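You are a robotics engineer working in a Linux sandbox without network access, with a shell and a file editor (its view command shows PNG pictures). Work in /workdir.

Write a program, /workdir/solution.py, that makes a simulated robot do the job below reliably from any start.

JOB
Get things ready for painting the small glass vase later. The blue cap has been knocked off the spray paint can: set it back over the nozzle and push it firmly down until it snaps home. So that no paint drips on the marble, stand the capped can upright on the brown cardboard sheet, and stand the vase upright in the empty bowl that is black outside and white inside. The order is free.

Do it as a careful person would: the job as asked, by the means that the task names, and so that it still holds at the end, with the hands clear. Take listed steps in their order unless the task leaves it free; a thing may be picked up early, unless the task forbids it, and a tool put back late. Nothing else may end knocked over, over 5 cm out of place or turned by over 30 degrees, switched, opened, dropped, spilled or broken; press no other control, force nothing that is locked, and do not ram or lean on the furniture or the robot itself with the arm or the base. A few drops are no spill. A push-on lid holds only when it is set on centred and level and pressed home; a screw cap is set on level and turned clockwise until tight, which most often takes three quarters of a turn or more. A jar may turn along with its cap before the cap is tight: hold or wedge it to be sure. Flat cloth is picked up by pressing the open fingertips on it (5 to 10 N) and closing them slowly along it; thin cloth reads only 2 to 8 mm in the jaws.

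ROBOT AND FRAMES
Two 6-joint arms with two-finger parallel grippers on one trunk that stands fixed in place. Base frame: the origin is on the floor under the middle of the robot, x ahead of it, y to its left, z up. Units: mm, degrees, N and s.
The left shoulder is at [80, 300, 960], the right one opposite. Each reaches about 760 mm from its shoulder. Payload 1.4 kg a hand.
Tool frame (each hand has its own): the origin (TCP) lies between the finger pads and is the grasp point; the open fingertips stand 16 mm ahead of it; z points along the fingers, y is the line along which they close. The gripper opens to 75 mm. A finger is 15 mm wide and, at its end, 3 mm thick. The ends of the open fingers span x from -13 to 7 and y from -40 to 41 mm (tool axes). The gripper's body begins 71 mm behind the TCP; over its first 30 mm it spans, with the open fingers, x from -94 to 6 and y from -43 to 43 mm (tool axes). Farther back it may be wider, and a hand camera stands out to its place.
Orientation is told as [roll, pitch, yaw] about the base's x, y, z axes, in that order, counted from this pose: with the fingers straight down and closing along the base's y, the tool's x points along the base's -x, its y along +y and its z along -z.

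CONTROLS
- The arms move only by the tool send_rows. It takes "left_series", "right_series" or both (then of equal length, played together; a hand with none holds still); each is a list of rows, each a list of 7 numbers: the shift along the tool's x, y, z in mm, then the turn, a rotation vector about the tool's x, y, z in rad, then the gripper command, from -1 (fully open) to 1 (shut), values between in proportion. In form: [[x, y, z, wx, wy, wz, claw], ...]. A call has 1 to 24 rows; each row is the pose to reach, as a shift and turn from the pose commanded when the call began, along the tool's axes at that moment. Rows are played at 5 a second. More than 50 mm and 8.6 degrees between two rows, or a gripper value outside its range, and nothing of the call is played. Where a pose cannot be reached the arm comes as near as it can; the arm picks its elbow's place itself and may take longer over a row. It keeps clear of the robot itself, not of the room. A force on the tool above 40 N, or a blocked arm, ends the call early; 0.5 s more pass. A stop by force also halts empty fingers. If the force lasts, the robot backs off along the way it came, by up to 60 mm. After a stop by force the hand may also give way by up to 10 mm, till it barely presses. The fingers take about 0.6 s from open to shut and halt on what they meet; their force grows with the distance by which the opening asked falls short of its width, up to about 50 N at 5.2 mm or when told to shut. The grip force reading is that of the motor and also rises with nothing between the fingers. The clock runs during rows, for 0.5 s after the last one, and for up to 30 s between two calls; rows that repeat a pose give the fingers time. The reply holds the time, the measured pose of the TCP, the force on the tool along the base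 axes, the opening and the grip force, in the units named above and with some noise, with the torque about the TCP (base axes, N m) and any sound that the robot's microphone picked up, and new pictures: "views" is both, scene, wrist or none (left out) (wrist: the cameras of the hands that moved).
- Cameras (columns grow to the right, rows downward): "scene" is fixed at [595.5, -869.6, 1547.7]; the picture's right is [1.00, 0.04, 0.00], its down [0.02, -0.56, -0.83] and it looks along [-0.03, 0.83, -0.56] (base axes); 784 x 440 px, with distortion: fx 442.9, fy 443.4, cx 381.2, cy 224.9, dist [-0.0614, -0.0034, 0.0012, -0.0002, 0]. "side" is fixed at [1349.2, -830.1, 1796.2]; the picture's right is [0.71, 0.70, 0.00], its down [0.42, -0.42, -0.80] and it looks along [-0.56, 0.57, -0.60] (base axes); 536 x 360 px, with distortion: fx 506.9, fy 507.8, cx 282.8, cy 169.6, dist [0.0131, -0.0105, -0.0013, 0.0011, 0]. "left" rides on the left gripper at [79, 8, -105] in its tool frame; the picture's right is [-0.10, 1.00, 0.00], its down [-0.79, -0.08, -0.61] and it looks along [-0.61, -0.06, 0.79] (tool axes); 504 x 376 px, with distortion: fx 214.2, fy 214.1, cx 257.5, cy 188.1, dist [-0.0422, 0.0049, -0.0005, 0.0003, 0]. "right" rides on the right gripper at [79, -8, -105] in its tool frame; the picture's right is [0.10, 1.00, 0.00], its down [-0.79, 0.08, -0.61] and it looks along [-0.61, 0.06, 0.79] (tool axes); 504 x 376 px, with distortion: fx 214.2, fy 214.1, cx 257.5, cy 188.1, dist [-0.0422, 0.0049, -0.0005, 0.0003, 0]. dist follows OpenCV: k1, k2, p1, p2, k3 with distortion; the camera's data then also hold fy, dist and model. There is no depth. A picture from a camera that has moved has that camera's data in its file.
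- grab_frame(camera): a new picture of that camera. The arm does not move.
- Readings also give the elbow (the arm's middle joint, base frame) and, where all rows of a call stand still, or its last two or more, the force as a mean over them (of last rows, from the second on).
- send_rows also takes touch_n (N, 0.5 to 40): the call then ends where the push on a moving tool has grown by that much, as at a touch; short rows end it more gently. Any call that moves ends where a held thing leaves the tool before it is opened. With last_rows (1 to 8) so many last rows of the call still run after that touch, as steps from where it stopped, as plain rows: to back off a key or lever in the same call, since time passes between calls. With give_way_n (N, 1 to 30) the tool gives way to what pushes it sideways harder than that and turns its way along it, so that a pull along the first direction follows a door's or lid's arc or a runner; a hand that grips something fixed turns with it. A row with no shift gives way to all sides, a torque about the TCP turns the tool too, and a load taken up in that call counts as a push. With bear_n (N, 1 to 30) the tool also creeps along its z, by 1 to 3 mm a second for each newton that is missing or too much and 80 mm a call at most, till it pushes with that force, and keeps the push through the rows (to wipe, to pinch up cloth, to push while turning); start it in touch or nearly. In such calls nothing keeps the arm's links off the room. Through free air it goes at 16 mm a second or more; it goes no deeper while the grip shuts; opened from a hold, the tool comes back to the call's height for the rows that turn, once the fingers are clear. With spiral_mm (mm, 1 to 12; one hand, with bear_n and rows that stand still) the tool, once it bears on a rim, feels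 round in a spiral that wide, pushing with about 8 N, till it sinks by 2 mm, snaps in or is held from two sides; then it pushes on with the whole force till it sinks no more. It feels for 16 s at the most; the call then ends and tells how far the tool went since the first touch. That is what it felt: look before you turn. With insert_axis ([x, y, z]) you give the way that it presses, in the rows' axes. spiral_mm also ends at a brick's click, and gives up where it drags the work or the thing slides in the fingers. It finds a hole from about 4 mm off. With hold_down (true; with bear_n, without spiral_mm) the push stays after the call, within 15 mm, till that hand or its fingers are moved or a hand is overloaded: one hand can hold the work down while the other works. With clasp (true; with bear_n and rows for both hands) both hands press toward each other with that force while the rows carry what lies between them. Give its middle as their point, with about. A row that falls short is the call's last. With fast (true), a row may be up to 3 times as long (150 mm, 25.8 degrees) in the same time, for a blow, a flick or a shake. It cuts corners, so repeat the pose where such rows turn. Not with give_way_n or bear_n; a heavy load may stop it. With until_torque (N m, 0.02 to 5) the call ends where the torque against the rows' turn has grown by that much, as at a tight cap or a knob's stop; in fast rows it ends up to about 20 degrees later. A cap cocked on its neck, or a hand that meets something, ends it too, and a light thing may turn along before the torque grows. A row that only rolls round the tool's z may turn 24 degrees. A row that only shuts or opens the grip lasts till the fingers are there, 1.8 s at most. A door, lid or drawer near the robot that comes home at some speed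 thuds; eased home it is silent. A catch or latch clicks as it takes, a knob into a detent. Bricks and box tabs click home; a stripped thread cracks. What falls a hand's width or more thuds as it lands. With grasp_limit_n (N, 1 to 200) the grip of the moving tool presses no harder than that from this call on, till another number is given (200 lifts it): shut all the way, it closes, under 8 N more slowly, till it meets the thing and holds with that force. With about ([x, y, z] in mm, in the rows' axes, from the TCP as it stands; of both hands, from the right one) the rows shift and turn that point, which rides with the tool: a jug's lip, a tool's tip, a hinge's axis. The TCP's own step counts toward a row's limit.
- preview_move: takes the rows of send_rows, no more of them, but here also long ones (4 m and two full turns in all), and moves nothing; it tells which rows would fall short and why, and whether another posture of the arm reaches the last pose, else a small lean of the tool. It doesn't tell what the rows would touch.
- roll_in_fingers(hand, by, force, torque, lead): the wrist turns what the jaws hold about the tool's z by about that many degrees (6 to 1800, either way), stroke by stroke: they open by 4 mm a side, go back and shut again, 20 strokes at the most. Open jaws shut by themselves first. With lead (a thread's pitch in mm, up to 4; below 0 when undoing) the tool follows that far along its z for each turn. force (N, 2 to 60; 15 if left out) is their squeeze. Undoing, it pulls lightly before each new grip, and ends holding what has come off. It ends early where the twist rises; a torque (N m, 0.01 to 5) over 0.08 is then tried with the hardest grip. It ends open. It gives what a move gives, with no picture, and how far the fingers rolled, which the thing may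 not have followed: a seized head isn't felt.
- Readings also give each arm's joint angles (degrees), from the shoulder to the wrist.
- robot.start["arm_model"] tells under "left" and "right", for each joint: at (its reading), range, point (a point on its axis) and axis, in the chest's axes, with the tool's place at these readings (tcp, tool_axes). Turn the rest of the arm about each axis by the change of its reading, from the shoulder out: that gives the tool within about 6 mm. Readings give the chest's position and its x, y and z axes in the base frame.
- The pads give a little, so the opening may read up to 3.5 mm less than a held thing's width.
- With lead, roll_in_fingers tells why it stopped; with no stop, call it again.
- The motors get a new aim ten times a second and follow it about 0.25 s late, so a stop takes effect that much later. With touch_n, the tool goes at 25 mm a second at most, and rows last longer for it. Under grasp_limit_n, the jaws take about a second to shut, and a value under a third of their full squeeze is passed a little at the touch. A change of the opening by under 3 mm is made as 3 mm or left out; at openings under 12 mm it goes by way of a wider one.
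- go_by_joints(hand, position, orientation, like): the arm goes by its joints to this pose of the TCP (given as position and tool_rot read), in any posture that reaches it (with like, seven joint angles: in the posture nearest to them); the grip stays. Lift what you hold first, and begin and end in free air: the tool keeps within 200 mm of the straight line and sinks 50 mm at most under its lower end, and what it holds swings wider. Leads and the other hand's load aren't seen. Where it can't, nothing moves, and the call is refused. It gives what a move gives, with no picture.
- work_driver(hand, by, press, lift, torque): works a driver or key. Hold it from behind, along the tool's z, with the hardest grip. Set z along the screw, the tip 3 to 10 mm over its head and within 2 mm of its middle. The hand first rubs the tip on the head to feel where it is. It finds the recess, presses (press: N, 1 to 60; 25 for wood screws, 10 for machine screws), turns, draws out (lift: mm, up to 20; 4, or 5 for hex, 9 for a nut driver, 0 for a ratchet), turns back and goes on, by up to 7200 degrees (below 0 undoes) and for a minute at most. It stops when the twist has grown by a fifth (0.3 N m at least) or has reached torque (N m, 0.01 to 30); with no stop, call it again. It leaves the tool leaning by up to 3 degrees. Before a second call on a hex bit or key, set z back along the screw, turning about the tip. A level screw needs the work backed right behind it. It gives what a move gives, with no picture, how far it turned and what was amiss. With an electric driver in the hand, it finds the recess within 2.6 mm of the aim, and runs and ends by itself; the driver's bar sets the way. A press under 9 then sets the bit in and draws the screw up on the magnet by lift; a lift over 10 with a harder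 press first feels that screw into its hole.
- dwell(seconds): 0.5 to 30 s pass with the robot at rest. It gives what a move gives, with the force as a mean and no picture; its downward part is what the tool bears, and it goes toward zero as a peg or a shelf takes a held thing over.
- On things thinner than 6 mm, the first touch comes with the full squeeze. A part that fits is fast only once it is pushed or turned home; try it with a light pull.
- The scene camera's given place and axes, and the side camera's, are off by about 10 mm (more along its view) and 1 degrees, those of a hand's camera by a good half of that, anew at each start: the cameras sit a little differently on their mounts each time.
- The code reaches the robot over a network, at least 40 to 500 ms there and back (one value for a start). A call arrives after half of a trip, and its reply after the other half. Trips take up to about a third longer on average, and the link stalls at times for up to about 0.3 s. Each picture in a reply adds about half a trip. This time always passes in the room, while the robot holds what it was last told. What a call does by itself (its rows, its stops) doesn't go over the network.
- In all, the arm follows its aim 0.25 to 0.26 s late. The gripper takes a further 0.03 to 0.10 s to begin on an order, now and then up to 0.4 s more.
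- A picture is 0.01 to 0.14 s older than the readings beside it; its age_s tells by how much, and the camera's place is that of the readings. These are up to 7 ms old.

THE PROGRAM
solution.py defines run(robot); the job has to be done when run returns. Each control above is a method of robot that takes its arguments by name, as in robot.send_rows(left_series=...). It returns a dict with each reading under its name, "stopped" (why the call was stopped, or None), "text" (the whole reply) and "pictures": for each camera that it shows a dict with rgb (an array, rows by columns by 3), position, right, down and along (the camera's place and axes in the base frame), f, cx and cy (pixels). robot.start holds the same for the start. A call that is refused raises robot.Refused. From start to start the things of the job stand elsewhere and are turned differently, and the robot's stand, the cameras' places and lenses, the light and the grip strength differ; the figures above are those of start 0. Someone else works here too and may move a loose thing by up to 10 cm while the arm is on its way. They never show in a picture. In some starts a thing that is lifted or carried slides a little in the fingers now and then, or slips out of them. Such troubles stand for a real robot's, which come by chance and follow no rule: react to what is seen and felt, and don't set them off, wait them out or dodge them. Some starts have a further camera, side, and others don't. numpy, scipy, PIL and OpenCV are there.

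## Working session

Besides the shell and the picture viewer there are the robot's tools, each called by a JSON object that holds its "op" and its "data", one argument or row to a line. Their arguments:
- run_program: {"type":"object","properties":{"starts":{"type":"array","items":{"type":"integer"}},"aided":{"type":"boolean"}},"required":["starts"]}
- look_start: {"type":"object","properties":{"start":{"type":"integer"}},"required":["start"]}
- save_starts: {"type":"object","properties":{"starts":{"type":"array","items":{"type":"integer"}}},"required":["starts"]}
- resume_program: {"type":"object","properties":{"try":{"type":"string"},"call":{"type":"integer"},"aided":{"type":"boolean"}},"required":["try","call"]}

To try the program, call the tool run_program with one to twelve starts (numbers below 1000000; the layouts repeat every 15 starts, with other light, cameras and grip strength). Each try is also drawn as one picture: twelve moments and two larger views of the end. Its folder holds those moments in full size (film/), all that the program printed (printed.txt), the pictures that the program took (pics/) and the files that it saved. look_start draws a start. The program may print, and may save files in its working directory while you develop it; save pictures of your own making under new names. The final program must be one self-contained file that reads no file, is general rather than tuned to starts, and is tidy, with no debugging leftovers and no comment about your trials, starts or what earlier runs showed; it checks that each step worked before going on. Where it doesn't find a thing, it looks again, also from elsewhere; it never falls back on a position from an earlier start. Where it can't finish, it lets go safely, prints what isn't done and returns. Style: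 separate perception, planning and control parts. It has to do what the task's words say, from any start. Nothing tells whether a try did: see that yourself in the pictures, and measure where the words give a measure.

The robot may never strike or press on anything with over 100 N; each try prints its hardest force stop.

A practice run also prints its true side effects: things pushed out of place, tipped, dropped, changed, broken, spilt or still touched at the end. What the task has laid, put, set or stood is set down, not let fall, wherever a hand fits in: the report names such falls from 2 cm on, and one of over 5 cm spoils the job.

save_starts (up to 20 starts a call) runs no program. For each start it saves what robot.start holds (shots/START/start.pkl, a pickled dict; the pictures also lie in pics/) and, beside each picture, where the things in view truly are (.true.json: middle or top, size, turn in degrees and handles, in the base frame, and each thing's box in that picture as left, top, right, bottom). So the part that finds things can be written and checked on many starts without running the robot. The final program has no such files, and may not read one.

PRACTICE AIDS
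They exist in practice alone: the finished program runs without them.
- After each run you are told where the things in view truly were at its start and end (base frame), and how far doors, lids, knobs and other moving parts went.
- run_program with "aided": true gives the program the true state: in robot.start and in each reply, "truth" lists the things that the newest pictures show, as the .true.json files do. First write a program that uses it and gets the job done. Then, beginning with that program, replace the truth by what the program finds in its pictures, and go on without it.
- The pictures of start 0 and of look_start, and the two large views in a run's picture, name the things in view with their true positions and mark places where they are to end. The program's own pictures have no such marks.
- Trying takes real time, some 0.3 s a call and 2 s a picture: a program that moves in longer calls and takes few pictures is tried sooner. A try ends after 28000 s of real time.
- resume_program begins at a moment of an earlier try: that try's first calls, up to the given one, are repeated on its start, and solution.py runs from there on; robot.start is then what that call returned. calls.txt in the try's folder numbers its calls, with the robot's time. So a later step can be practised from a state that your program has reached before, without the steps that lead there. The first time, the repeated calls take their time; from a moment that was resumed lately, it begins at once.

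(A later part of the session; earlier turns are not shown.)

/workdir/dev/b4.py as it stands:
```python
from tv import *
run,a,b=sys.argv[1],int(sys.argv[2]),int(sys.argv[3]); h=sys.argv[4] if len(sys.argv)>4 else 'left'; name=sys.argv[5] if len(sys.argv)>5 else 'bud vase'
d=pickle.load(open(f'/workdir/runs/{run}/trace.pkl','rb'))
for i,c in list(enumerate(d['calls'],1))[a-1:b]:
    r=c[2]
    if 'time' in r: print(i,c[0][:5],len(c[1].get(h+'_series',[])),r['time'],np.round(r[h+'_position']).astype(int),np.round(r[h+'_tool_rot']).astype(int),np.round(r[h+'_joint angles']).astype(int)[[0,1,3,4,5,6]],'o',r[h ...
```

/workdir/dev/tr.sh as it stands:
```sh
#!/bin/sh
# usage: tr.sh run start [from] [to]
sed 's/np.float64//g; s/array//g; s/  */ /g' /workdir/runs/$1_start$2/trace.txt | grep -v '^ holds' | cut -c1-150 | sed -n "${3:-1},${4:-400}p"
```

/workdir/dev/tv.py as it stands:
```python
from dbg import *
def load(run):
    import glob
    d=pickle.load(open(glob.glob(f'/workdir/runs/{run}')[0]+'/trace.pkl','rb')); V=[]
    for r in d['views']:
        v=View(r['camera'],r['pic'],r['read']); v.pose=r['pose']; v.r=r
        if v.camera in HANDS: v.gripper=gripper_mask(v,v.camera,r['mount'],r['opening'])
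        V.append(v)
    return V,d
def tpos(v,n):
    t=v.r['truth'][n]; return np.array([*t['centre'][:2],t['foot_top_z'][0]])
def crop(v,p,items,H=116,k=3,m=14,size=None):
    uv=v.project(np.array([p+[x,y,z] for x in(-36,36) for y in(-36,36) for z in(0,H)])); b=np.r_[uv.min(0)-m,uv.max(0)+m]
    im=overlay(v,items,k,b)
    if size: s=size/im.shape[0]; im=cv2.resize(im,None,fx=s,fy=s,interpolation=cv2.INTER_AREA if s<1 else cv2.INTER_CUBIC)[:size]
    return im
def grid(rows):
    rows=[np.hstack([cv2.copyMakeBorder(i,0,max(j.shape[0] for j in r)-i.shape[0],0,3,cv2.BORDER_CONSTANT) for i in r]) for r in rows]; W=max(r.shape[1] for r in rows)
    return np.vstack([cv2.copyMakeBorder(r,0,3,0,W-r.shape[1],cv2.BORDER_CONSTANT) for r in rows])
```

{"op": "run_program", "data": {
  "starts": [27,28,29,30,31,32,33,34,35,36,37,38],
  "aided": true
}}

```text
start 27: the program ran to its end; ended at 394 s after 244 calls; force stops 0; side effects: none; picture: runs/031_start27/film.png
truly, at the start (base frame, mm): spray paint can middle [596.0, -76.0, 998.0], turned -160.0 degrees; spray card top [545.0, -345.0, 913.0], turned 0.0 degrees; bud vase middle [437.0, 223.0, 968.0], turned -169.0 degrees; cereal bowl middle [617.0, 157.0, 944.0], turned 51.0 degrees; scrap cardboard sheet middle [545.0, -345.0, 912.0], turned 0.0 degrees; lid middle [470.0, -20.0, 933.0], turned -90.0 degrees; spray button middle [596.0, -76.0, 1096.0], slid to -0.0 (shut 0.0, open 3.0); left pot cupboard door middle [402.0, 381.0, 484.0], turned to 0.0 degrees (shut 0.0, open 108.0); clay plant pot middle [730.0, 400.0, 969.0], turned -90.0 degrees
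truly, at the end (base frame, mm): spray paint can middle [543.0, -341.0, 1002.0], turned 173.0 degrees; spray card top [545.0, -345.0, 913.0], turned 0.0 degrees; bud vase middle [617.0, 149.0, 976.0], turned -161.0 degrees; cereal bowl middle [617.0, 157.0, 944.0], turned 51.0 degrees; lid middle [543.0, -341.0, 1091.0], turned -140.0 degrees; scrap cardboard sheet middle [545.0, -345.0, 912.0], turned 0.0 degrees; clay plant pot middle [730.0, 400.0, 969.0], turned -90.0 degrees
truly, parts that move: spray button slides from 0 (shut) to 3 (open) mm: -0 at the start, -0 to -0 on the way, -0 at the end; left pot cupboard door turns from 0 (shut) to 108 (open) degrees: 0 at the start, 0 to 0 on the way, 0 at the end; top tool unit drawer slides from 0 (shut) to 475 (open) mm: 0 at the start, 0 to 0 on the way, 0 at the end; kitchen scale tare button slides from 0 (shut) to 2 (open) mm: -0 at the start, -0 to -0 on the way, -0 at the end
>> 86 ['stopped in row 5 (right hand): the held thing left the tool; the commanded pose is now the measured one']
Setback: stopped in row 5 (right hand): the held thing left the tool; the commanded pose is now the measured one
>> 169 ['heard: snap']
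Done.

start 28: the program ran to its end; ended at 336 s after 224 calls; force stops 0; side effects: none; picture: runs/031_start28/film.png
truly, at the start (base frame, mm): spray paint can middle [706.0, -121.0, 998.0], turned 64.0 degrees; spray card top [720.0, -361.0, 913.0], turned -5.0 degrees; bud vase middle [545.0, 136.0, 968.0], turned -165.0 degrees; cereal bowl middle [722.0, 181.0, 944.0], turned 95.0 degrees; scrap cardboard sheet middle [720.0, -361.0, 912.0], turned -5.0 degrees; lid middle [620.0, -20.0, 933.0], turned -90.0 degrees; spray button middle [706.0, -121.0, 1096.0], slid to -0.0 (shut 0.0, open 3.0); left pot cupboard door middle [552.0, 381.0, 484.0], turned to 0.0 degrees (shut 0.0, open 108.0)
truly, at the end (base frame, mm): spray paint can middle [722.0, -356.0, 1002.0], turned 43.0 degrees; spray card top [720.0, -361.0, 913.0], turned -5.0 degrees; bud vase middle [722.0, 171.0, 976.0], turned -156.0 degrees; cereal bowl middle [722.0, 181.0, 944.0], turned 95.0 degrees; lid middle [722.0, -356.0, 1091.0], turned -121.0 degrees; scrap cardboard sheet middle [720.0, -361.0, 912.0], turned -5.0 degrees
truly, parts that move: spray button slides from 0 (shut) to 3 (open) mm: -0 at the start, -0 to -0 on the way, -0 at the end; left pot cupboard door turns from 0 (shut) to 108 (open) degrees: 0 at the start, 0 to 0 on the way, 0 at the end; top tool unit drawer slides from 0 (shut) to 475 (open) mm: 0 at the start, 0 to 0 on the way, 0 at the end; kitchen scale tare button slides from 0 (shut) to 2 (open) mm: -0 at the start, -0 to -0 on the way, -0 at the end
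>> 120 ['heard: snap']
Done.

start 29: the program ran to its end; ended at 356 s after 234 calls; force stops 0; side effects: none; picture: runs/031_start29/film.png
truly, at the start (base frame, mm): spray paint can middle [605.0, -62.0, 998.0], turned -27.0 degrees; spray card top [581.0, -315.0, 913.0], turned -179.0 degrees; bud vase middle [431.0, 201.0, 968.0], turned 1.0 degrees; cereal bowl middle [653.0, 143.0, 944.0], turned -81.0 degrees; scrap cardboard sheet middle [581.0, -315.0, 912.0], turned -179.0 degrees; lid middle [520.0, 30.0, 933.0], turned -90.0 degrees; top tool unit drawer middle [649.0, -517.0, 771.0], slid to 0.0 (shut 0.0, open 475.0); potting scoop middle [550.0, -650.0, 931.0], turned 0.0 degrees; spray button middle [605.0, -62.0, 1096.0], slid to -0.0 (shut 0.0, open 3.0); left pot cupboard door middle [452.0, 431.0, 484.0], turned to 0.0 degrees (shut 0.0, open 108.0)
truly, at the end (base frame, mm): spray paint can middle [582.0, -311.0, 1002.0], turned -51.0 degrees; spray card top [581.0, -315.0, 913.0], turned -179.0 degrees; bud vase middle [653.0, 133.0, 976.0], turned 20.0 degrees; cereal bowl middle [653.0, 143.0, 944.0], turned -81.0 degrees; lid middle [582.0, -311.0, 1091.0], turned -127.0 degrees; scrap cardboard sheet middle [581.0, -315.0, 912.0], turned -179.0 degrees
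truly, parts that move: top tool unit drawer slides from 0 (shut) to 475 (open) mm: 0 at the start, 0 to 0 on the way, 0 at the end; spray button slides from 0 (shut) to 3 (open) mm: -0 at the start, -0 to -0 on the way, -0 at the end; left pot cupboard door turns from 0 (shut) to 108 (open) degrees: 0 at the start, 0 to 0 on the way, 0 at the end; kitchen scale tare button slides from 0 (shut) to 2 (open) mm: -0 at the start, -0 to -0 on the way, -0 at the end
>> 122 ['heard: snap']
Setback: the vase is not where it was
Done.

start 30: the program ran to its end; ended at 327 s after 189 calls; force stops 0; side effects: none; picture: runs/031_start30/film.png
truly, at the start (base frame, mm): spray paint can middle [724.0, -92.0, 998.0], turned 108.0 degrees; spray card top [655.0, -349.0, 913.0], turned -175.0 degrees; bud vase middle [530.0, 47.0, 968.0], turned 87.0 degrees; cereal bowl middle [770.0, 229.0, 944.0], turned 3.0 degrees; scrap cardboard sheet middle [655.0, -349.0, 912.0], turned -175.0 degrees; lid middle [620.0, -20.0, 933.0], turned -90.0 degrees; left pot cupboard door middle [552.0, 381.0, 484.0], turned to 0.0 degrees (shut 0.0, open 108.0); spray button middle [724.0, -92.0, 1096.0], slid to -0.0 (shut 0.0, open 3.0)
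truly, at the end (base frame, mm): spray paint can middle [612.0, -342.0, 1002.0], turned 87.0 degrees; spray card top [655.0, -349.0, 913.0], turned -175.0 degrees; bud vase middle [766.0, 216.0, 976.0], turned 105.0 degrees; cereal bowl middle [770.0, 229.0, 944.0], turned 3.0 degrees; lid middle [612.0, -342.0, 1091.0], turned -133.0 degrees; scrap cardboard sheet middle [655.0, -349.0, 912.0], turned -175.0 degrees
truly, parts that move: left pot cupboard door turns from 0 (shut) to 108 (open) degrees: 0 at the start, 0 to 0 on the way, 0 at the end; spray button slides from 0 (shut) to 3 (open) mm: -0 at the start, -0 to -0 on the way, -0 at the end; top tool unit drawer slides from 0 (shut) to 475 (open) mm: 0 at the start, 0 to 0 on the way, 0 at the end; kitchen scale tare button slides from 0 (shut) to 2 (open) mm: -0 at the start, -0 to -0 on the way, -0 at the end
>> 121 ['heard: snap']
Done.

start 31: the program ran to its end; ended at 356 s after 197 calls; force stops 0; side effects: none; picture: runs/031_start31/film.png
truly, at the start (base frame, mm): spray paint can middle [493.0, -118.0, 998.0], turned 122.0 degrees; spray card top [645.0, -345.0, 913.0], turned 0.0 degrees; bud vase middle [488.0, 81.0, 968.0], turned -139.0 degrees; cereal bowl middle [696.0, 52.0, 944.0], turned 177.0 degrees; scrap cardboard sheet middle [645.0, -345.0, 912.0], turned 0.0 degrees; spray button middle [493.0, -118.0, 1096.0], slid to -0.0 (shut 0.0, open 3.0); lid middle [570.0, -20.0, 933.0], turned -90.0 degrees; top tool unit drawer middle [699.0, -567.0, 771.0], slid to 0.0 (shut 0.0, open 475.0); left pot cupboard door middle [502.0, 381.0, 484.0], turned to 0.0 degrees (shut 0.0, open 108.0); potting scoop middle [600.0, -700.0, 931.0], turned 0.0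 degrees
truly, at the end (base frame, mm): spray paint can middle [603.0, -343.0, 1002.0], turned 94.0 degrees; spray card top [645.0, -345.0, 913.0], turned 0.0 degrees; bud vase middle [688.0, 47.0, 976.0], turned -133.0 degrees; cereal bowl middle [696.0, 52.0, 944.0], turned 177.0 degrees; lid middle [603.0, -343.0, 1091.0], turned -123.0 degrees; scrap cardboard sheet middle [645.0, -345.0, 912.0], turned 0.0 degrees
truly, parts that move: spray button slides from 0 (shut) to 3 (open) mm: -0 at the start, -0 to -0 on the way, -0 at the end; top tool unit drawer slides from 0 (shut) to 475 (open) mm: 0 at the start, 0 to 0 on the way, 0 at the end; left pot cupboard door turns from 0 (shut) to 108 (open) degrees: 0 at the start, 0 to 0 on the way, 0 at the end; kitchen scale tare button slides from 0 (shut) to 2 (open) mm: -0 at the start, -0 to -0 on the way, -0 at the end
>> 126 ['heard: snap']
Done.

start 32: the program ran to its end; ended at 279 s after 195 calls; force stops 0; side effects: none; picture: runs/031_start32/film.png
truly, at the start (base frame, mm): spray paint can middle [604.0, -118.0, 998.0], turned 162.0 degrees; spray card top [602.0, -376.0, 913.0], turned -179.0 degrees; bud vase middle [523.0, 183.0, 968.0], turned -102.0 degrees; cereal bowl middle [685.0, 194.0, 944.0], turned 51.0 degrees; scrap cardboard sheet middle [602.0, -376.0, 912.0], turned -179.0 degrees; lid middle [570.0, -20.0, 933.0], turned -90.0 degrees; spray button middle [604.0, -118.0, 1096.0], slid to -0.0 (shut 0.0, open 3.0); left pot cupboard door middle [502.0, 381.0, 484.0], turned to 0.0 degrees (shut 0.0, open 108.0)
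truly, at the end (base frame, mm): spray paint can middle [601.0, -370.0, 1002.0], turned 136.0 degrees; spray card top [602.0, -376.0, 913.0], turned -179.0 degrees; bud vase middle [681.0, 187.0, 976.0], turned -98.0 degrees; cereal bowl middle [685.0, 194.0, 944.0], turned 51.0 degrees; lid middle [601.0, -370.0, 1091.0], turned -127.0 degrees; scrap cardboard sheet middle [602.0, -376.0, 912.0], turned -179.0 degrees
truly, parts that move: spray button slides from 0 (shut) to 3 (open) mm: -0 at the start, -0 to -0 on the way, -0 at the end; left pot cupboard door turns from 0 (shut) to 108 (open) degrees: 0 at the start, 0 to 0 on the way, 0 at the end; top tool unit drawer slides from 0 (shut) to 475 (open) mm: 0 at the start, 0 to 0 on the way, 0 at the end; kitchen scale tare button slides from 0 (shut) to 2 (open) mm: -0 at the start, -0 to -0 on the way, -0 at the end
>> 122 ['heard: snap']
Done.

start 33: the program ran to its end; ended at 417 s after 269 calls; force stops 0; side effects: none; picture: runs/031_start33/film.png
truly, at the start (base frame, mm): spray paint can middle [624.0, -171.0, 998.0], turned -75.0 degrees; spray card top [702.0, -400.0, 913.0], turned -3.0 degrees; bud vase middle [564.0, 101.0, 968.0], turned -87.0 degrees; cereal bowl middle [723.0, 60.0, 944.0], turned -90.0 degrees; scrap cardboard sheet middle [702.0, -400.0, 912.0], turned -3.0 degrees; lid middle [620.0, -70.0, 933.0], turned -90.0 degrees; spray button middle [624.0, -171.0, 1096.0], slid to -0.0 (shut 0.0, open 3.0); left pot cupboard door middle [552.0, 331.0, 484.0], turned to 0.0 degrees (shut 0.0, open 108.0)
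truly, at the end (base frame, mm): spray paint can middle [705.0, -396.0, 1002.0], turned -98.0 degrees; spray card top [702.0, -400.0, 913.0], turned -3.0 degrees; bud vase middle [717.0, 53.0, 976.0], turned -86.0 degrees; cereal bowl middle [723.0, 60.0, 944.0], turned -90.0 degrees; spray button middle [705.0, -396.0, 1100.0], slid to -0.0 (shut 0.0, open 3.0); scrap cardboard sheet middle [702.0, -400.0, 912.0], turned -3.0 degrees
truly, parts that move: spray button slides from 0 (shut) to 3 (open) mm: -0 at the start, -0 to -0 on the way, -0 at the end; left pot cupboard door turns from 0 (shut) to 108 (open) degrees: 0 at the start, 0 to 0 on the way, 0 at the end; top tool unit drawer slides from 0 (shut) to 475 (open) mm: 0 at the start, 0 to 0 on the way, 0 at the end; kitchen scale tare button slides from 0 (shut) to 2 (open) mm: -0 at the start, -0 to -0 on the way, -0 at the end
>> 53 ['stopped in row 5 (right hand): the held thing left the tool; the commanded pose is now the measured one']
Setback: stopped in row 5 (right hand): the held thing left the tool; the commanded pose is now the measured one
>> 102 ['stopped in row 7 (right hand): the held thing left the tool; the commanded pose is now the measured one']
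Setback: stopped in row 7 (right hand): the held thing left the tool; the commanded pose is now the measured one
Setback: no hand can take the cap from where it stands to its place
Setback: no hand can take the cap from where it stands to its place
Not done: the cap is not snapped onto the can

start 34: the program ran to its end; ended at 331 s after 196 calls; force stops 0; side effects: none; picture: runs/031_start34/film.png
truly, at the start (base frame, mm): spray paint can middle [531.0, -155.0, 998.0], turned -101.0 degrees; spray card top [545.0, -345.0, 913.0], turned 0.0 degrees; bud vase middle [561.0, 76.0, 968.0], turned 90.0 degrees; cereal bowl middle [548.0, 254.0, 944.0], turned 147.0 degrees; scrap cardboard sheet middle [545.0, -345.0, 912.0], turned 0.0 degrees; lid middle [470.0, -20.0, 933.0], turned -90.0 degrees; spray button middle [531.0, -155.0, 1096.0], slid to -0.0 (shut 0.0, open 3.0); left pot cupboard door middle [402.0, 381.0, 484.0], turned to 0.0 degrees (shut 0.0, open 108.0)
truly, at the end (base frame, mm): spray paint can middle [543.0, -342.0, 1002.0], turned -123.0 degrees; spray card top [545.0, -345.0, 913.0], turned 0.0 degrees; bud vase middle [547.0, 250.0, 976.0], turned 105.0 degrees; cereal bowl middle [548.0, 254.0, 944.0], turned 147.0 degrees; lid middle [543.0, -342.0, 1091.0], turned -130.0 degrees; scrap cardboard sheet middle [545.0, -345.0, 912.0], turned 0.0 degrees; clay plant pot middle [730.0, 400.0, 969.0], turned -90.0 degrees
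truly, parts that move: spray button slides from 0 (shut) to 3 (open) mm: -0 at the start, -0 to -0 on the way, -0 at the end; left pot cupboard door turns from 0 (shut) to 108 (open) degrees: 0 at the start, 0 to 0 on the way, 0 at the end; top tool unit drawer slides from 0 (shut) to 475 (open) mm: 0 at the start, 0 to 0 on the way, 0 at the end; kitchen scale tare button slides from 0 (shut) to 2 (open) mm: -0 at the start, -0 to -0 on the way, -0 at the end
>> 125 ['heard: snap']
Done.

start 35: the program ran to its end; ended at 336 s after 247 calls; force stops 0; side effects: none; picture: runs/031_start35/film.png
truly, at the start (base frame, mm): spray paint can middle [505.0, -114.0, 998.0], turned -135.0 degrees; spray card top [645.0, -345.0, 913.0], turned 0.0 degrees; bud vase middle [520.0, 191.0, 968.0], turned -61.0 degrees; cereal bowl middle [671.0, 164.0, 944.0], turned -83.0 degrees; scrap cardboard sheet middle [645.0, -345.0, 912.0], turned 0.0 degrees; spray button middle [505.0, -114.0, 1096.0], slid to -0.0 (shut 0.0, open 3.0); lid middle [570.0, -20.0, 933.0], turned -90.0 degrees; top tool unit drawer middle [699.0, -567.0, 771.0], slid to 0.0 (shut 0.0, open 475.0); left pot cupboard door middle [502.0, 381.0, 484.0], turned to 0.0 degrees (shut 0.0, open 108.0); potting scoop middle [600.0, -700.0, 931.0], turned 0.0 degrees
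truly, at the end (base frame, mm): spray paint can middle [605.0, -339.0, 1002.0], turned -158.0 degrees; spray card top [645.0, -345.0, 913.0], turned 0.0 degrees; bud vase middle [673.0, 156.0, 976.0], turned -60.0 degrees; cereal bowl middle [671.0, 164.0, 944.0], turned -83.0 degrees; lid middle [605.0, -339.0, 1091.0], turned -124.0 degrees; scrap cardboard sheet middle [645.0, -345.0, 912.0], turned 0.0 degrees
truly, parts that move: spray button slides from 0 (shut) to 3 (open) mm: -0 at the start, -0 to -0 on the way, -0 at the end; top tool unit drawer slides from 0 (shut) to 475 (open) mm: 0 at the start, 0 to 0 on the way, 0 at the end; left pot cupboard door turns from 0 (shut) to 108 (open) degrees: 0 at the start, 0 to 0 on the way, 0 at the end; kitchen scale tare button slides from 0 (shut) to 2 (open) mm: -0 at the start, -0 to -0 on the way, -0 at the end
>> 54 ['stopped in row 5 (right hand): the held thing left the tool; the commanded pose is now the measured one']
Setback: stopped in row 5 (right hand): the held thing left the tool; the commanded pose is now the measured one
>> 174 ['heard: snap']
Done.

start 36: the program ran to its end; ended at 304 s after 198 calls; force stops 0; side effects: none; picture: runs/031_start36/film.png
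truly, at the start (base frame, mm): spray paint can middle [549.0, -117.0, 998.0], turned 16.0 degrees; spray card top [595.0, -345.0, 913.0], turned 0.0 degrees; bud vase middle [633.0, 61.0, 968.0], turned 123.0 degrees; cereal bowl middle [561.0, 250.0, 944.0], turned 158.0 degrees; scrap cardboard sheet middle [595.0, -345.0, 912.0], turned 0.0 degrees; lid middle [520.0, -20.0, 933.0], turned -90.0 degrees; spray button middle [549.0, -117.0, 1096.0], slid to -0.0 (shut 0.0, open 3.0); left pot cupboard door middle [452.0, 381.0, 484.0], turned to 0.0 degrees (shut 0.0, open 108.0)
truly, at the end (base frame, mm): spray paint can middle [591.0, -343.0, 1002.0], turned -9.0 degrees; spray card top [595.0, -345.0, 913.0], turned 0.0 degrees; bud vase middle [559.0, 246.0, 976.0], turned 139.0 degrees; cereal bowl middle [561.0, 250.0, 944.0], turned 158.0 degrees; lid middle [591.0, -343.0, 1091.0], turned -126.0 degrees; scrap cardboard sheet middle [595.0, -345.0, 912.0], turned 0.0 degrees
truly, parts that move: spray button slides from 0 (shut) to 3 (open) mm: -0 at the start, -0 to -0 on the way, -0 at the end; left pot cupboard door turns from 0 (shut) to 108 (open) degrees: 0 at the start, 0 to 0 on the way, 0 at the end; top tool unit drawer slides from 0 (shut) to 475 (open) mm: 0 at the start, 0 to 0 on the way, 0 at the end; kitchen scale tare button slides from 0 (shut) to 2 (open) mm: -0 at the start, -0 to -0 on the way, -0 at the end
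>> 123 ['heard: snap']
Done.

start 37: the program ran to its end; ended at 432 s after 281 calls; force stops 0; side effects: none; picture: runs/031_start37/film.png
truly, at the start (base frame, mm): spray paint can middle [558.0, -64.0, 998.0], turned 59.0 degrees; spray card top [713.0, -317.0, 913.0], turned -178.0 degrees; bud vase middle [534.0, 220.0, 968.0], turned -135.0 degrees; cereal bowl middle [711.0, 260.0, 944.0], turned 36.0 degrees; scrap cardboard sheet middle [713.0, -317.0, 912.0], turned -178.0 degrees; spray button middle [558.0, -64.0, 1096.0], slid to -0.0 (shut 0.0, open 3.0); lid middle [620.0, 30.0, 933.0], turned -90.0 degrees; potting scoop middle [650.0, -650.0, 931.0], turned 0.0 degrees; top tool unit drawer middle [749.0, -517.0, 771.0], slid to 0.0 (shut 0.0, open 475.0)
truly, at the end (base frame, mm): spray paint can middle [710.0, -314.0, 1002.0], turned 30.0 degrees; spray card top [713.0, -317.0, 913.0], turned -178.0 degrees; bud vase middle [705.0, 255.0, 976.0], turned -132.0 degrees; cereal bowl middle [711.0, 260.0, 944.0], turned 36.0 degrees; lid middle [710.0, -314.0, 1091.0], turned -125.0 degrees; scrap cardboard sheet middle [713.0, -317.0, 912.0], turned -178.0 degrees
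truly, parts that move: spray button slides from 0 (shut) to 3 (open) mm: -0 at the start, -0 to -0 on the way, -0 at the end; top tool unit drawer slides from 0 (shut) to 475 (open) mm: 0 at the start, 0 to 0 on the way, 0 at the end; kitchen scale tare button slides from 0 (shut) to 2 (open) mm: -0 at the start, -0 to -0 on the way, -0 at the end
>> 127 ['heard: snap', 'stopped in row 14 (right hand): the arm was blocked (hand on something outside); the commanded pose is now the measured one']
Setback: stopped in row 14 (right hand): the arm was blocked (hand on something outside); the commanded pose is now the measured one
Setback: the vase is not where it was
Done.

start 38: the program ran to its end; ended at 305 s after 197 calls; force stops 0; side effects: none; picture: runs/031_start38/film.png
truly, at the start (base frame, mm): spray paint can middle [550.0, -112.0, 998.0], turned 153.0 degrees; spray card top [648.0, -348.0, 913.0], turned 178.0 degrees; bud vase middle [596.0, 207.0, 968.0], turned 88.0 degrees; cereal bowl middle [751.0, 143.0, 944.0], turned 123.0 degrees; scrap cardboard sheet middle [648.0, -348.0, 912.0], turned 178.0 degrees; spray button middle [550.0, -112.0, 1096.0], slid to -0.0 (shut 0.0, open 3.0); lid middle [620.0, -20.0, 933.0], turned -90.0 degrees; left pot cupboard door middle [552.0, 381.0, 484.0], turned to 0.0 degrees (shut 0.0, open 108.0)
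truly, at the end (base frame, mm): spray paint can middle [626.0, -343.0, 1002.0], turned 127.0 degrees; spray card top [648.0, -348.0, 913.0], turned 178.0 degrees; bud vase middle [748.0, 135.0, 976.0], turned 85.0 degrees; cereal bowl middle [751.0, 143.0, 944.0], turned 123.0 degrees; lid middle [626.0, -343.0, 1091.0], turned -122.0 degrees; scrap cardboard sheet middle [648.0, -348.0, 912.0], turned 178.0 degrees
truly, parts that move: spray button slides from 0 (shut) to 3 (open) mm: -0 at the start, -0 to -0 on the way, -0 at the end; left pot cupboard door turns from 0 (shut) to 108 (open) degrees: 0 at the start, 0 to 0 on the way, 0 at the end; top tool unit drawer slides from 0 (shut) to 475 (open) mm: 0 at the start, 0 to 0 on the way, 0 at the end; kitchen scale tare button slides from 0 (shut) to 2 (open) mm: -0 at the start, -0 to -0 on the way, -0 at the end
>> 125 ['heard: snap']
Done.
```

```bash
cd /workdir/dev; sh tr.sh 031 33 | cut -c1-140 | sed -n '3,75p'; echo; python3 b4.py 031_start33 49 56 right 'spray paint can';  python3 b4.py 031_start33 96 106 right lid
```

```text
 search sheet [ 697.8 -404.2 907.9] T 702,-400,910 /0 
 search vase [560. 99. 907.4] T 564,101,910 /0 rival 0.47 [560. 99. 907.4]
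 bring_can_in_reach [call 32 t 42.4 cpu 79]
 move can [ 619.5 -370. 911.4] [call 32 t 42.4 cpu 79]
 fetch can [ 619.5 -370. 911.4] [call 32 t 42.4 cpu 79]
 fetch right can right p70 a13 r0 [call 32 t 42.4 cpu 79]
 v8 ri sight can 0.97 [ 622.2 -177. 907.4] T 624,-171,910 /0 
 v9 ri sight can 0.96 [ 623.1 -177.3 907.8] T 624,-171,910 /0 
 v10 ri sight can 0.94 [ 623.3 -177.8 908.8] T 624,-171,910 /0 
 v11 ri sight can 0.92 [ 623.6 -178.6 909.1] T 624,-171,910 /0 
 v12 ri sight can 0.78 [ 623.8 -179.2 909.9] T 624,-171,910 /0 
 lifted w 4.0 fr [1.5 5.5 5. 4.5 0.9 1.3]
 v13 in_hand can sup 0.71 [ 621.8 -179.8 931.3] lean [1.2 0.5] [-0.3 -0.5 0.2] o 65.5 T 623,-171,928 /1
 carry_to right [ 619.5 -370. 911.4] [call 52 t 98.1 cpu 80]
 >> 53 101.1 ['stopped in row 5 (right hand): the held thing left the tool; the commanded pose is now the measured one']
PRINT Setback: stopped in row 5 (right hand): the held thing left the tool; the commanded pose is now the measured one
 released can: T 623,-194,910 /4; cap: T 620,-70,910 /0; vase: T 564,101,910 /0;
 bring_can_in_reach [call 59 t 112.6 cpu 80]
 search can [ 618.3 -190.4 907.8] T 622,-187,910 /0 
 put_cap_on [call 81 t 137.9 cpu 82]
 fetch cap [ 618.3 -190.4 1063.3] [call 81 t 137.9 cpu 82]
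 fetch right cap right p58 a10 r0 [call 81 t 137.9 cpu 83]
 v22 ri sight cap 1.00 [618.8 -74.9 907.9] T 620,-70,910 /0 
 v23 ri sight cap 1.00 [620.1 -77.9 909. ] T 620,-70,910 /0 
 v24 ri sight cap 1.00 [620. -77.9 909.7] T 620,-70,910 /0 
 v25 ri sight cap 1.00 [620. -78.1 910.6] T 620,-70,910 /0 
 v26 ri sight cap 0.99 [620.8 -78.8 911.4] T 620,-70,910 /0 
 lifted w 0.1 fr [1.5 6.1 5.8 4.5 1.2 2.2]
 v27 in_hand cap sup 0.95 [620. -77.3 934.4] lean [ 1.1 -0.2] [-0.4 -0.2 0.1] o 60.2 T 620,-70,931 /1
 route cap [626. -76. 967.] [ 626. -76. 1148.] [ 586. -140. 1148.] [ 545. -204. 1148.] [ 545. -204. 1148.]
 >> 102 170.5 ['stopped in row 7 (right hand): the held thing left the tool; the commanded pose is now the measured one']
PRINT Setback: stopped in row 7 (right hand): the held thing left the tool; the commanded pose is now the measured one
 released can: T 622,-187,910 /0; cap: T 786,-229,909 /4; vase: T 564,101,910 /0;
 bring_can_in_reach [call 108 t 182.8 cpu 84]
 search cap [ 781.3 -232. 904.5] T 786,-229,909 /4 
 move can [ 619.5 -370. 911.4] [call 130 t 208.0 cpu 85]
 fetch can [ 619.5 -370. 911.4] [call 130 t 208.0 cpu 85]
 fetch right can right p70 a11 r0 [call 130 t 208.0 cpu 85]
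 v36 ri sight can 0.98 [ 620.5 -192.6 907.5] T 622,-187,910 /0 
 v37 ri sight can 0.98 [ 620.8 -193.2 908. ] T 622,-187,910 /0 
 v38 ri sight can 0.93 [ 621.7 -193.9 908.7] T 622,-187,910 /0 
 v39 ri sight can 0.95 [ 622.1 -194.7 908.9] T 622,-187,910 /0 
 v40 ri sight can 0.79 [ 622. -195.3 909.8] T 622,-187,910 /0 
 lifted w 4.0 fr [1.5 6. 5.7 4.3 1. 2.3]
 v41 in_hand can sup 0.73 [ 621.5 -195.2 932.4] lean [0.7 0.3] [-0.1 -0.2 0.1] o 65.5 T 622,-187,929 /1
 carry_to right [ 619.5 -370. 911.4] [call 150 t 235.2 cpu 86]
 v42 in_hand can sup 0.83 [ 618.8 -370.3 939.8] lean [-0.1 0. ] [-0.2 0.1 -0.1] o 65.5 T 620,-363,938 /0
 set_down right 25 [call 154 t 241.6 cpu 86]
 push 1.5 [-0.4 0.7 -2.3]
 push 0.0 [ 0. -0.8 0.9]
 released can: T 621,-363,913 /0; cap: T 786,-229,909 /4; vase: T 564,101,910 /0;
 v43 ri sight can 0.88 [ 620.2 -367.7 911.8] T 621,-363,913 /0 
 put_cap_on [call 163 t 256.5 cpu 86]
 fetch cap [ 620.2 -367.7 1067.3] [call 163 t 256.5 cpu 86]
PRINT Setback: no hand can take the cap from where it stands to its place
 bring_can_in_reach [call 163 t 256.5 cpu 87]
 put_cap_on [call 163 t 256.5 cpu 87]
 fetch cap [ 620.2 -367.7 1067.3] [call 163 t 256.5 cpu 87]
PRINT Setback: no hand can take the cap from where it stands to its place
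 can_is_on_sheet [call 163 t 256.5 cpu 87]
 glance sheet can [call 163 t 256.5 cpu 87]
 v44 ri sight sheet 0.88 [ 699.9 -402.5 904.8] T 702,-400,910 /0 
 v44 ri sight can 0.97 [ 617.6 -366. 910.7] T 621,-363,913 /0 
 stand_can_on_sheet [call 167 t 261.6 cpu 88]
 move can [ 699.9 -402.5 908.3] [call 167 t 261.6 cpu 88]
 fetch can [ 699.9 -402.5 908.3] [call 167 t 261.6 cpu 88]
 fetch right can right p70 a-7 r0 [call 167 t 261.6 cpu 88]
 v45 ri sight can 0.97 [ 619. -366.9 910.5] T 621,-363,913 /0 
 v46 ri sight can 0.97 [ 619.2 -367. 911.1] T 621,-363,913 /0 
 v47 ri sight can 0.91 [ 619.8 -368.6 911.9] T 621,-363,913 /0 
 v48 ri sight can 0.90 [ 619.8 -369.7 911.8] T 621,-363,913 /0 
 v49 ri sight can 0.92 [ 619.6 -370.4 912.8] T 621,-363,913 /0 
 lifted w 4.0 fr [1.6 6.4 5.3 5.5 1.2 1.9]

49 send_ 8 95.0 [ 624 -170 1038] [ -4 -72  16] [13 21 94 -8 91 -1] o 65.5 30.9  [([624, -171, 999], 0)]
50 send_ 6 96.9 [ 624 -171 1059] [ -4 -72  16] [13 21 90 -2 91 -1] o 65.5 30.3  [([623, -171, 1016], 1)]
51 dwell 0 98.1 [ 624 -171 1059] [ -4 -72  16] [13 21 90 -2 91 -1] o 65.5 30.3  [([623, -171, 1017], 1)]
53 send_ 12 101.1 [ 631 -234 1110] [ -4 -80  10] [ 7 16 92 -9 91  0] o 24.3 0.4 stopped in row 5 ( [([624, -208, 1004], 13)]
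54 dwell 0 102.8 [ 631 -234 1110] [ -3 -80   9] [ 7 16 92 -9 91  0] o 12.6 29.7  [([624, -210, 1004], 14)]
55 go_by 0 103.7 [ 631 -233 1110] [ -3 -80   9] [ 7 16 92 -9 91  0] o 12.6 29.4  [([624, -210, 1004], 14)]
56 send_ 8 106.5 [ 631 -232 1109] [ -2 -80   9] [ 7 16 92 -9 90  0] o 75.0 0.0  [([623, -194, 1001], 4)]
96 dwell 0 159.9 [624 -67 951] [ -1 -60  11] [ 26  38  79   3 104   7] o 75.0 0.1  [([620, -70, 933], 0)]
98 send_ 8 163.7 [624 -67 951] [ -1 -60  12] [ 26  38  79   3 103   7] o 60.2 4.9  [([620, -70, 933], 0)]
99 send_ 5 165.5 [624 -66 974] [ -2 -60  12] [ 26  37  75   9 103   7] o 60.2 4.5  [([620, -70, 955], 1)]
100 dwell 0 166.7 [624 -66 974] [ -2 -60  12] [ 26  37  75   9 103   7] o 60.2 4.4  [([620, -70, 955], 1)]
102 send_ 10 170.5 [ 624  -68 1104] [ -2 -60  12] [ 26  44  32  45 103   7] o 30.4 0.1 stopped in row 7 ( [([786, -229, 935], 4)]
103 dwell 0 172.2 [ 624  -68 1106] [ -2 -60  12] [ 26  44  32  45 103   7] o 0.9 0.0  [([786, -229, 935], 4)]
104 go_by 0 173.2 [ 624  -68 1102] [ -2 -59  12] [ 26  44  32  45 103   7] o 0.9 0.1  [([786, -229, 935], 4)]
105 send_ 8 175.9 [ 624  -68 1103] [ -2 -59  12] [ 26  44  32  45 103   7] o 74.6 0.1  [([786, -229, 935], 4)]
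106 send_ 8 178.3 [ 541  -83 1111] [ -2 -59  13] [ 28  19  70  34 106   8] o 74.6 0.0  [([786, -229, 935], 4)]
```

```bash
cd /workdir/dev; sh tr.sh 031 37 | cut -c1-140 | sed -n '/press_cap/,/can_is_on/p'; python3 b4.py 031_start37 124 133 right lid; echo; sh tr.sh 031 27 | cut -c1-140 | grep -B8 -A8 'left the tool; the commanded pose is now the measured one$' | head -40; python3 b4.py 031_start27 82 90 right lid; python3 b4.py 031_start35 50 58 right 'spray paint can'
```

```text
 press_cap [call 115 t 177.8 cpu 86]
 v28 ri sight capped can 0.94 [ 594. -320.3 912.5] T 590,-316,913 /0 
 v29 ri sight capped can 0.97 [ 594.5 -320.3 912.7] T 590,-316,913 /0 
 push 24.0 [ 2.5 0.1 -1. ]
 >> 127 199.1 ['heard: snap', 'stopped in row 14 (right hand): the arm was blocked (hand on something outside); the commanded pose is now th
PRINT Setback: stopped in row 14 (right hand): the arm was blocked (hand on something outside); the commanded pose is now the measured one
 released can: T 590,-316,913 /0; cap: T 590,-316,1068 /0; vase: T 534,220,910 /0;
 can_is_on_sheet [call 131 t 207.0 cpu 87]
124 send_ 1 189.0 [ 590 -316 1115] [  6 -56  -8] [-2 22 63 39 89  3] o 18.4 0.1  [([590, -316, 1092], 0)]
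125 send_ 4 190.5 [ 591 -316 1110] [  6 -56  -8] [-2 21 65 38 89  3] o 18.4 0.0  [([590, -316, 1092], 0)]
126 send_ 23 195.7 [ 593 -316 1109] [  6 -56  -8] [-2 22 65 37 90  4] o 18.4 0.1  [([590, -316, 1092], 0)]
127 send_ 23 199.1 [ 598 -318 1112] [  6 -57  -9] [-2 22 65 36 90  4] o 18.4 0.1 stopped in row 14  [([590, -316, 1091], 0)]
128 go_by 0 200.0 [ 598 -317 1113] [  6 -57  -9] [-2 22 65 36 90  4] o 18.4 0.1  [([590, -316, 1091], 0)]
129 send_ 8 202.6 [ 598 -318 1113] [  6 -57  -9] [-2 22 65 36 90  4] o 74.8 0.0  [([590, -316, 1091], 0)]
130 send_ 8 204.9 [ 513 -316 1123] [  6 -58  -9] [-3  2 87 33 89  4] o 74.8 0.1  [([590, -316, 1091], 0)]
131 send_ 7 207.0 [ 362 -300 1155] [  4 -45  -4] [ -1 -14  84  66  88   2] o 74.8 0.0  [([590, -316, 1091], 0)]
132 send_ 1 207.9 [ 360 -308 1135] [  4 -44  -6] [ -2 -17  91  61  89   2] o 74.8 0.1  [([590, -316, 1091], 0)]
133 dwell 0 209.1 [ 360 -308 1134] [  4 -44  -6] [ -2 -17  91  61  89   3] o 74.8 0.0  [([590, -316, 1091], 0)]

 fetch cap [ 551. -345.4 1069.2] [call 65 t 123.4 cpu 60]
 fetch right cap right p50 a34 r0 [call 65 t 123.4 cpu 60]
 v16 ri sight cap 1.00 [480.3 -21.8 911.1] T 470,-20,910 /0 
 v17 ri sight cap 1.00 [481. -22.2 911.2] T 470,-20,910 /0 
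 v18 ri sight cap 0.98 [481.8 -21.8 911.6] T 470,-20,910 /0 
 v19 ri sight cap 1.00 [481.6 -21.1 911.7] T 470,-20,910 /0 
 v20 ri sight cap 1.00 [482.2 -22. 911.7] T 470,-20,910 /0 
 >> 86 153.1 ['stopped in row 5 (right hand): the held thing left the tool; the commanded pose is now the measured one']
PRINT Setback: stopped in row 5 (right hand): the held thing left the tool; the commanded pose is now the measured one
 released can: T 543,-341,913 /0; cap: T 461,-29,910 /0; vase: T 437,223,910 /0;
 bring_can_in_reach [call 92 t 165.8 cpu 61]
 search cap [466.1 -29.9 910.9] T 461,-29,910 /0 
 put_cap_on [call 114 t 191.8 cpu 63]
 fetch cap [ 551. -345.4 1069.2] [call 114 t 191.8 cpu 63]
 fetch right cap right p50 a34 r0 [call 114 t 191.8 cpu 63]
 v29 ri sight cap 1.00 [471. -31.4 911.7] T 461,-29,910 /0 
 v30 ri sight cap 1.00 [471.8 -31. 911.3] T 461,-29,910 /0 
82 send_ 6 145.7 [475 -12 950] [ -1 -52  35] [ 35  18 104   6  91   0] o 75.0 0.2  [([470, -20, 933], 0)]
83 dwell 0 147.0 [475 -12 951] [ -1 -52  35] [ 35  18 103   6  91   0] o 75.0 0.1  [([470, -20, 933], 0)]
85 send_ 8 150.5 [476 -12 951] [ -1 -52  35] [ 35  18 103   6  91   0] o 60.0 4.9  [([470, -19, 933], 0)]
86 send_ 5 153.1 [476 -13 978] [ -1 -52  35] [35 17 99 12 91  0] o 45.5 0.1 stopped in row 5 ( [([462, -22, 933], 0)]
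87 dwell 0 154.8 [476 -12 979] [ -1 -52  35] [35 17 99 12 91  0] o 18.5 0.1  [([461, -29, 933], 0)]
88 go_by 0 155.8 [476 -12 979] [ -1 -52  35] [35 17 99 12 91  0] o 0.0 45.7  [([461, -30, 933], 0)]
89 send_ 8 158.5 [476 -12 979] [ -1 -52  35] [35 17 99 12 91  0] o 75.0 0.1  [([461, -29, 933], 0)]
90 send_ 8 160.8 [ 439  -37 1051] [ -1 -52  35] [35  6 95 27 91  0] o 75.0 0.0  [([461, -29, 933], 0)]
50 dwell 0 85.1 [ 511 -113 1022] [ -5 -68  29] [ 22   4 116  -8  89  -2] o 75.0 0.0  [([505, -114, 998], 0)]
52 send_ 1 86.0 [ 512 -114 1022] [ -5 -68  29] [ 22   4 116  -8  89  -2] o 75.0 0.2  [([505, -114, 998], 0)]
53 send_ 8 88.7 [ 511 -114 1023] [ -6 -68  29] [ 22   4 116  -8  89  -2] o 65.3 27.2  [([505, -114, 999], 0)]
54 send_ 5 90.3 [ 519 -111 1090] [ -9 -75  32] [ 22   1 109  -5  90  -2] o 55.4 0.1 stopped in row 5 ( [([504, -117, 999], 0)]
55 dwell 0 91.8 [ 520 -112 1090] [ -9 -75  32] [ 22   1 109  -6  90  -3] o 15.3 0.1  [([504, -117, 999], 0)]
56 go_by 0 92.6 [ 520 -112 1090] [ -9 -75  32] [ 22   1 109  -6  90  -2] o 10.9 27.9  [([504, -116, 999], 0)]
57 send_ 8 95.2 [ 520 -112 1090] [ -9 -75  32] [ 22   1 109  -6  90  -2] o 75.0 0.1  [([504, -117, 998], 0)]
58 send_ 8 97.4 [ 442 -145 1103] [-10 -75  32] [ 22 -18 123  -1  90  -3] o 75.0 0.1  [([504, -117, 998], 0)]
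```

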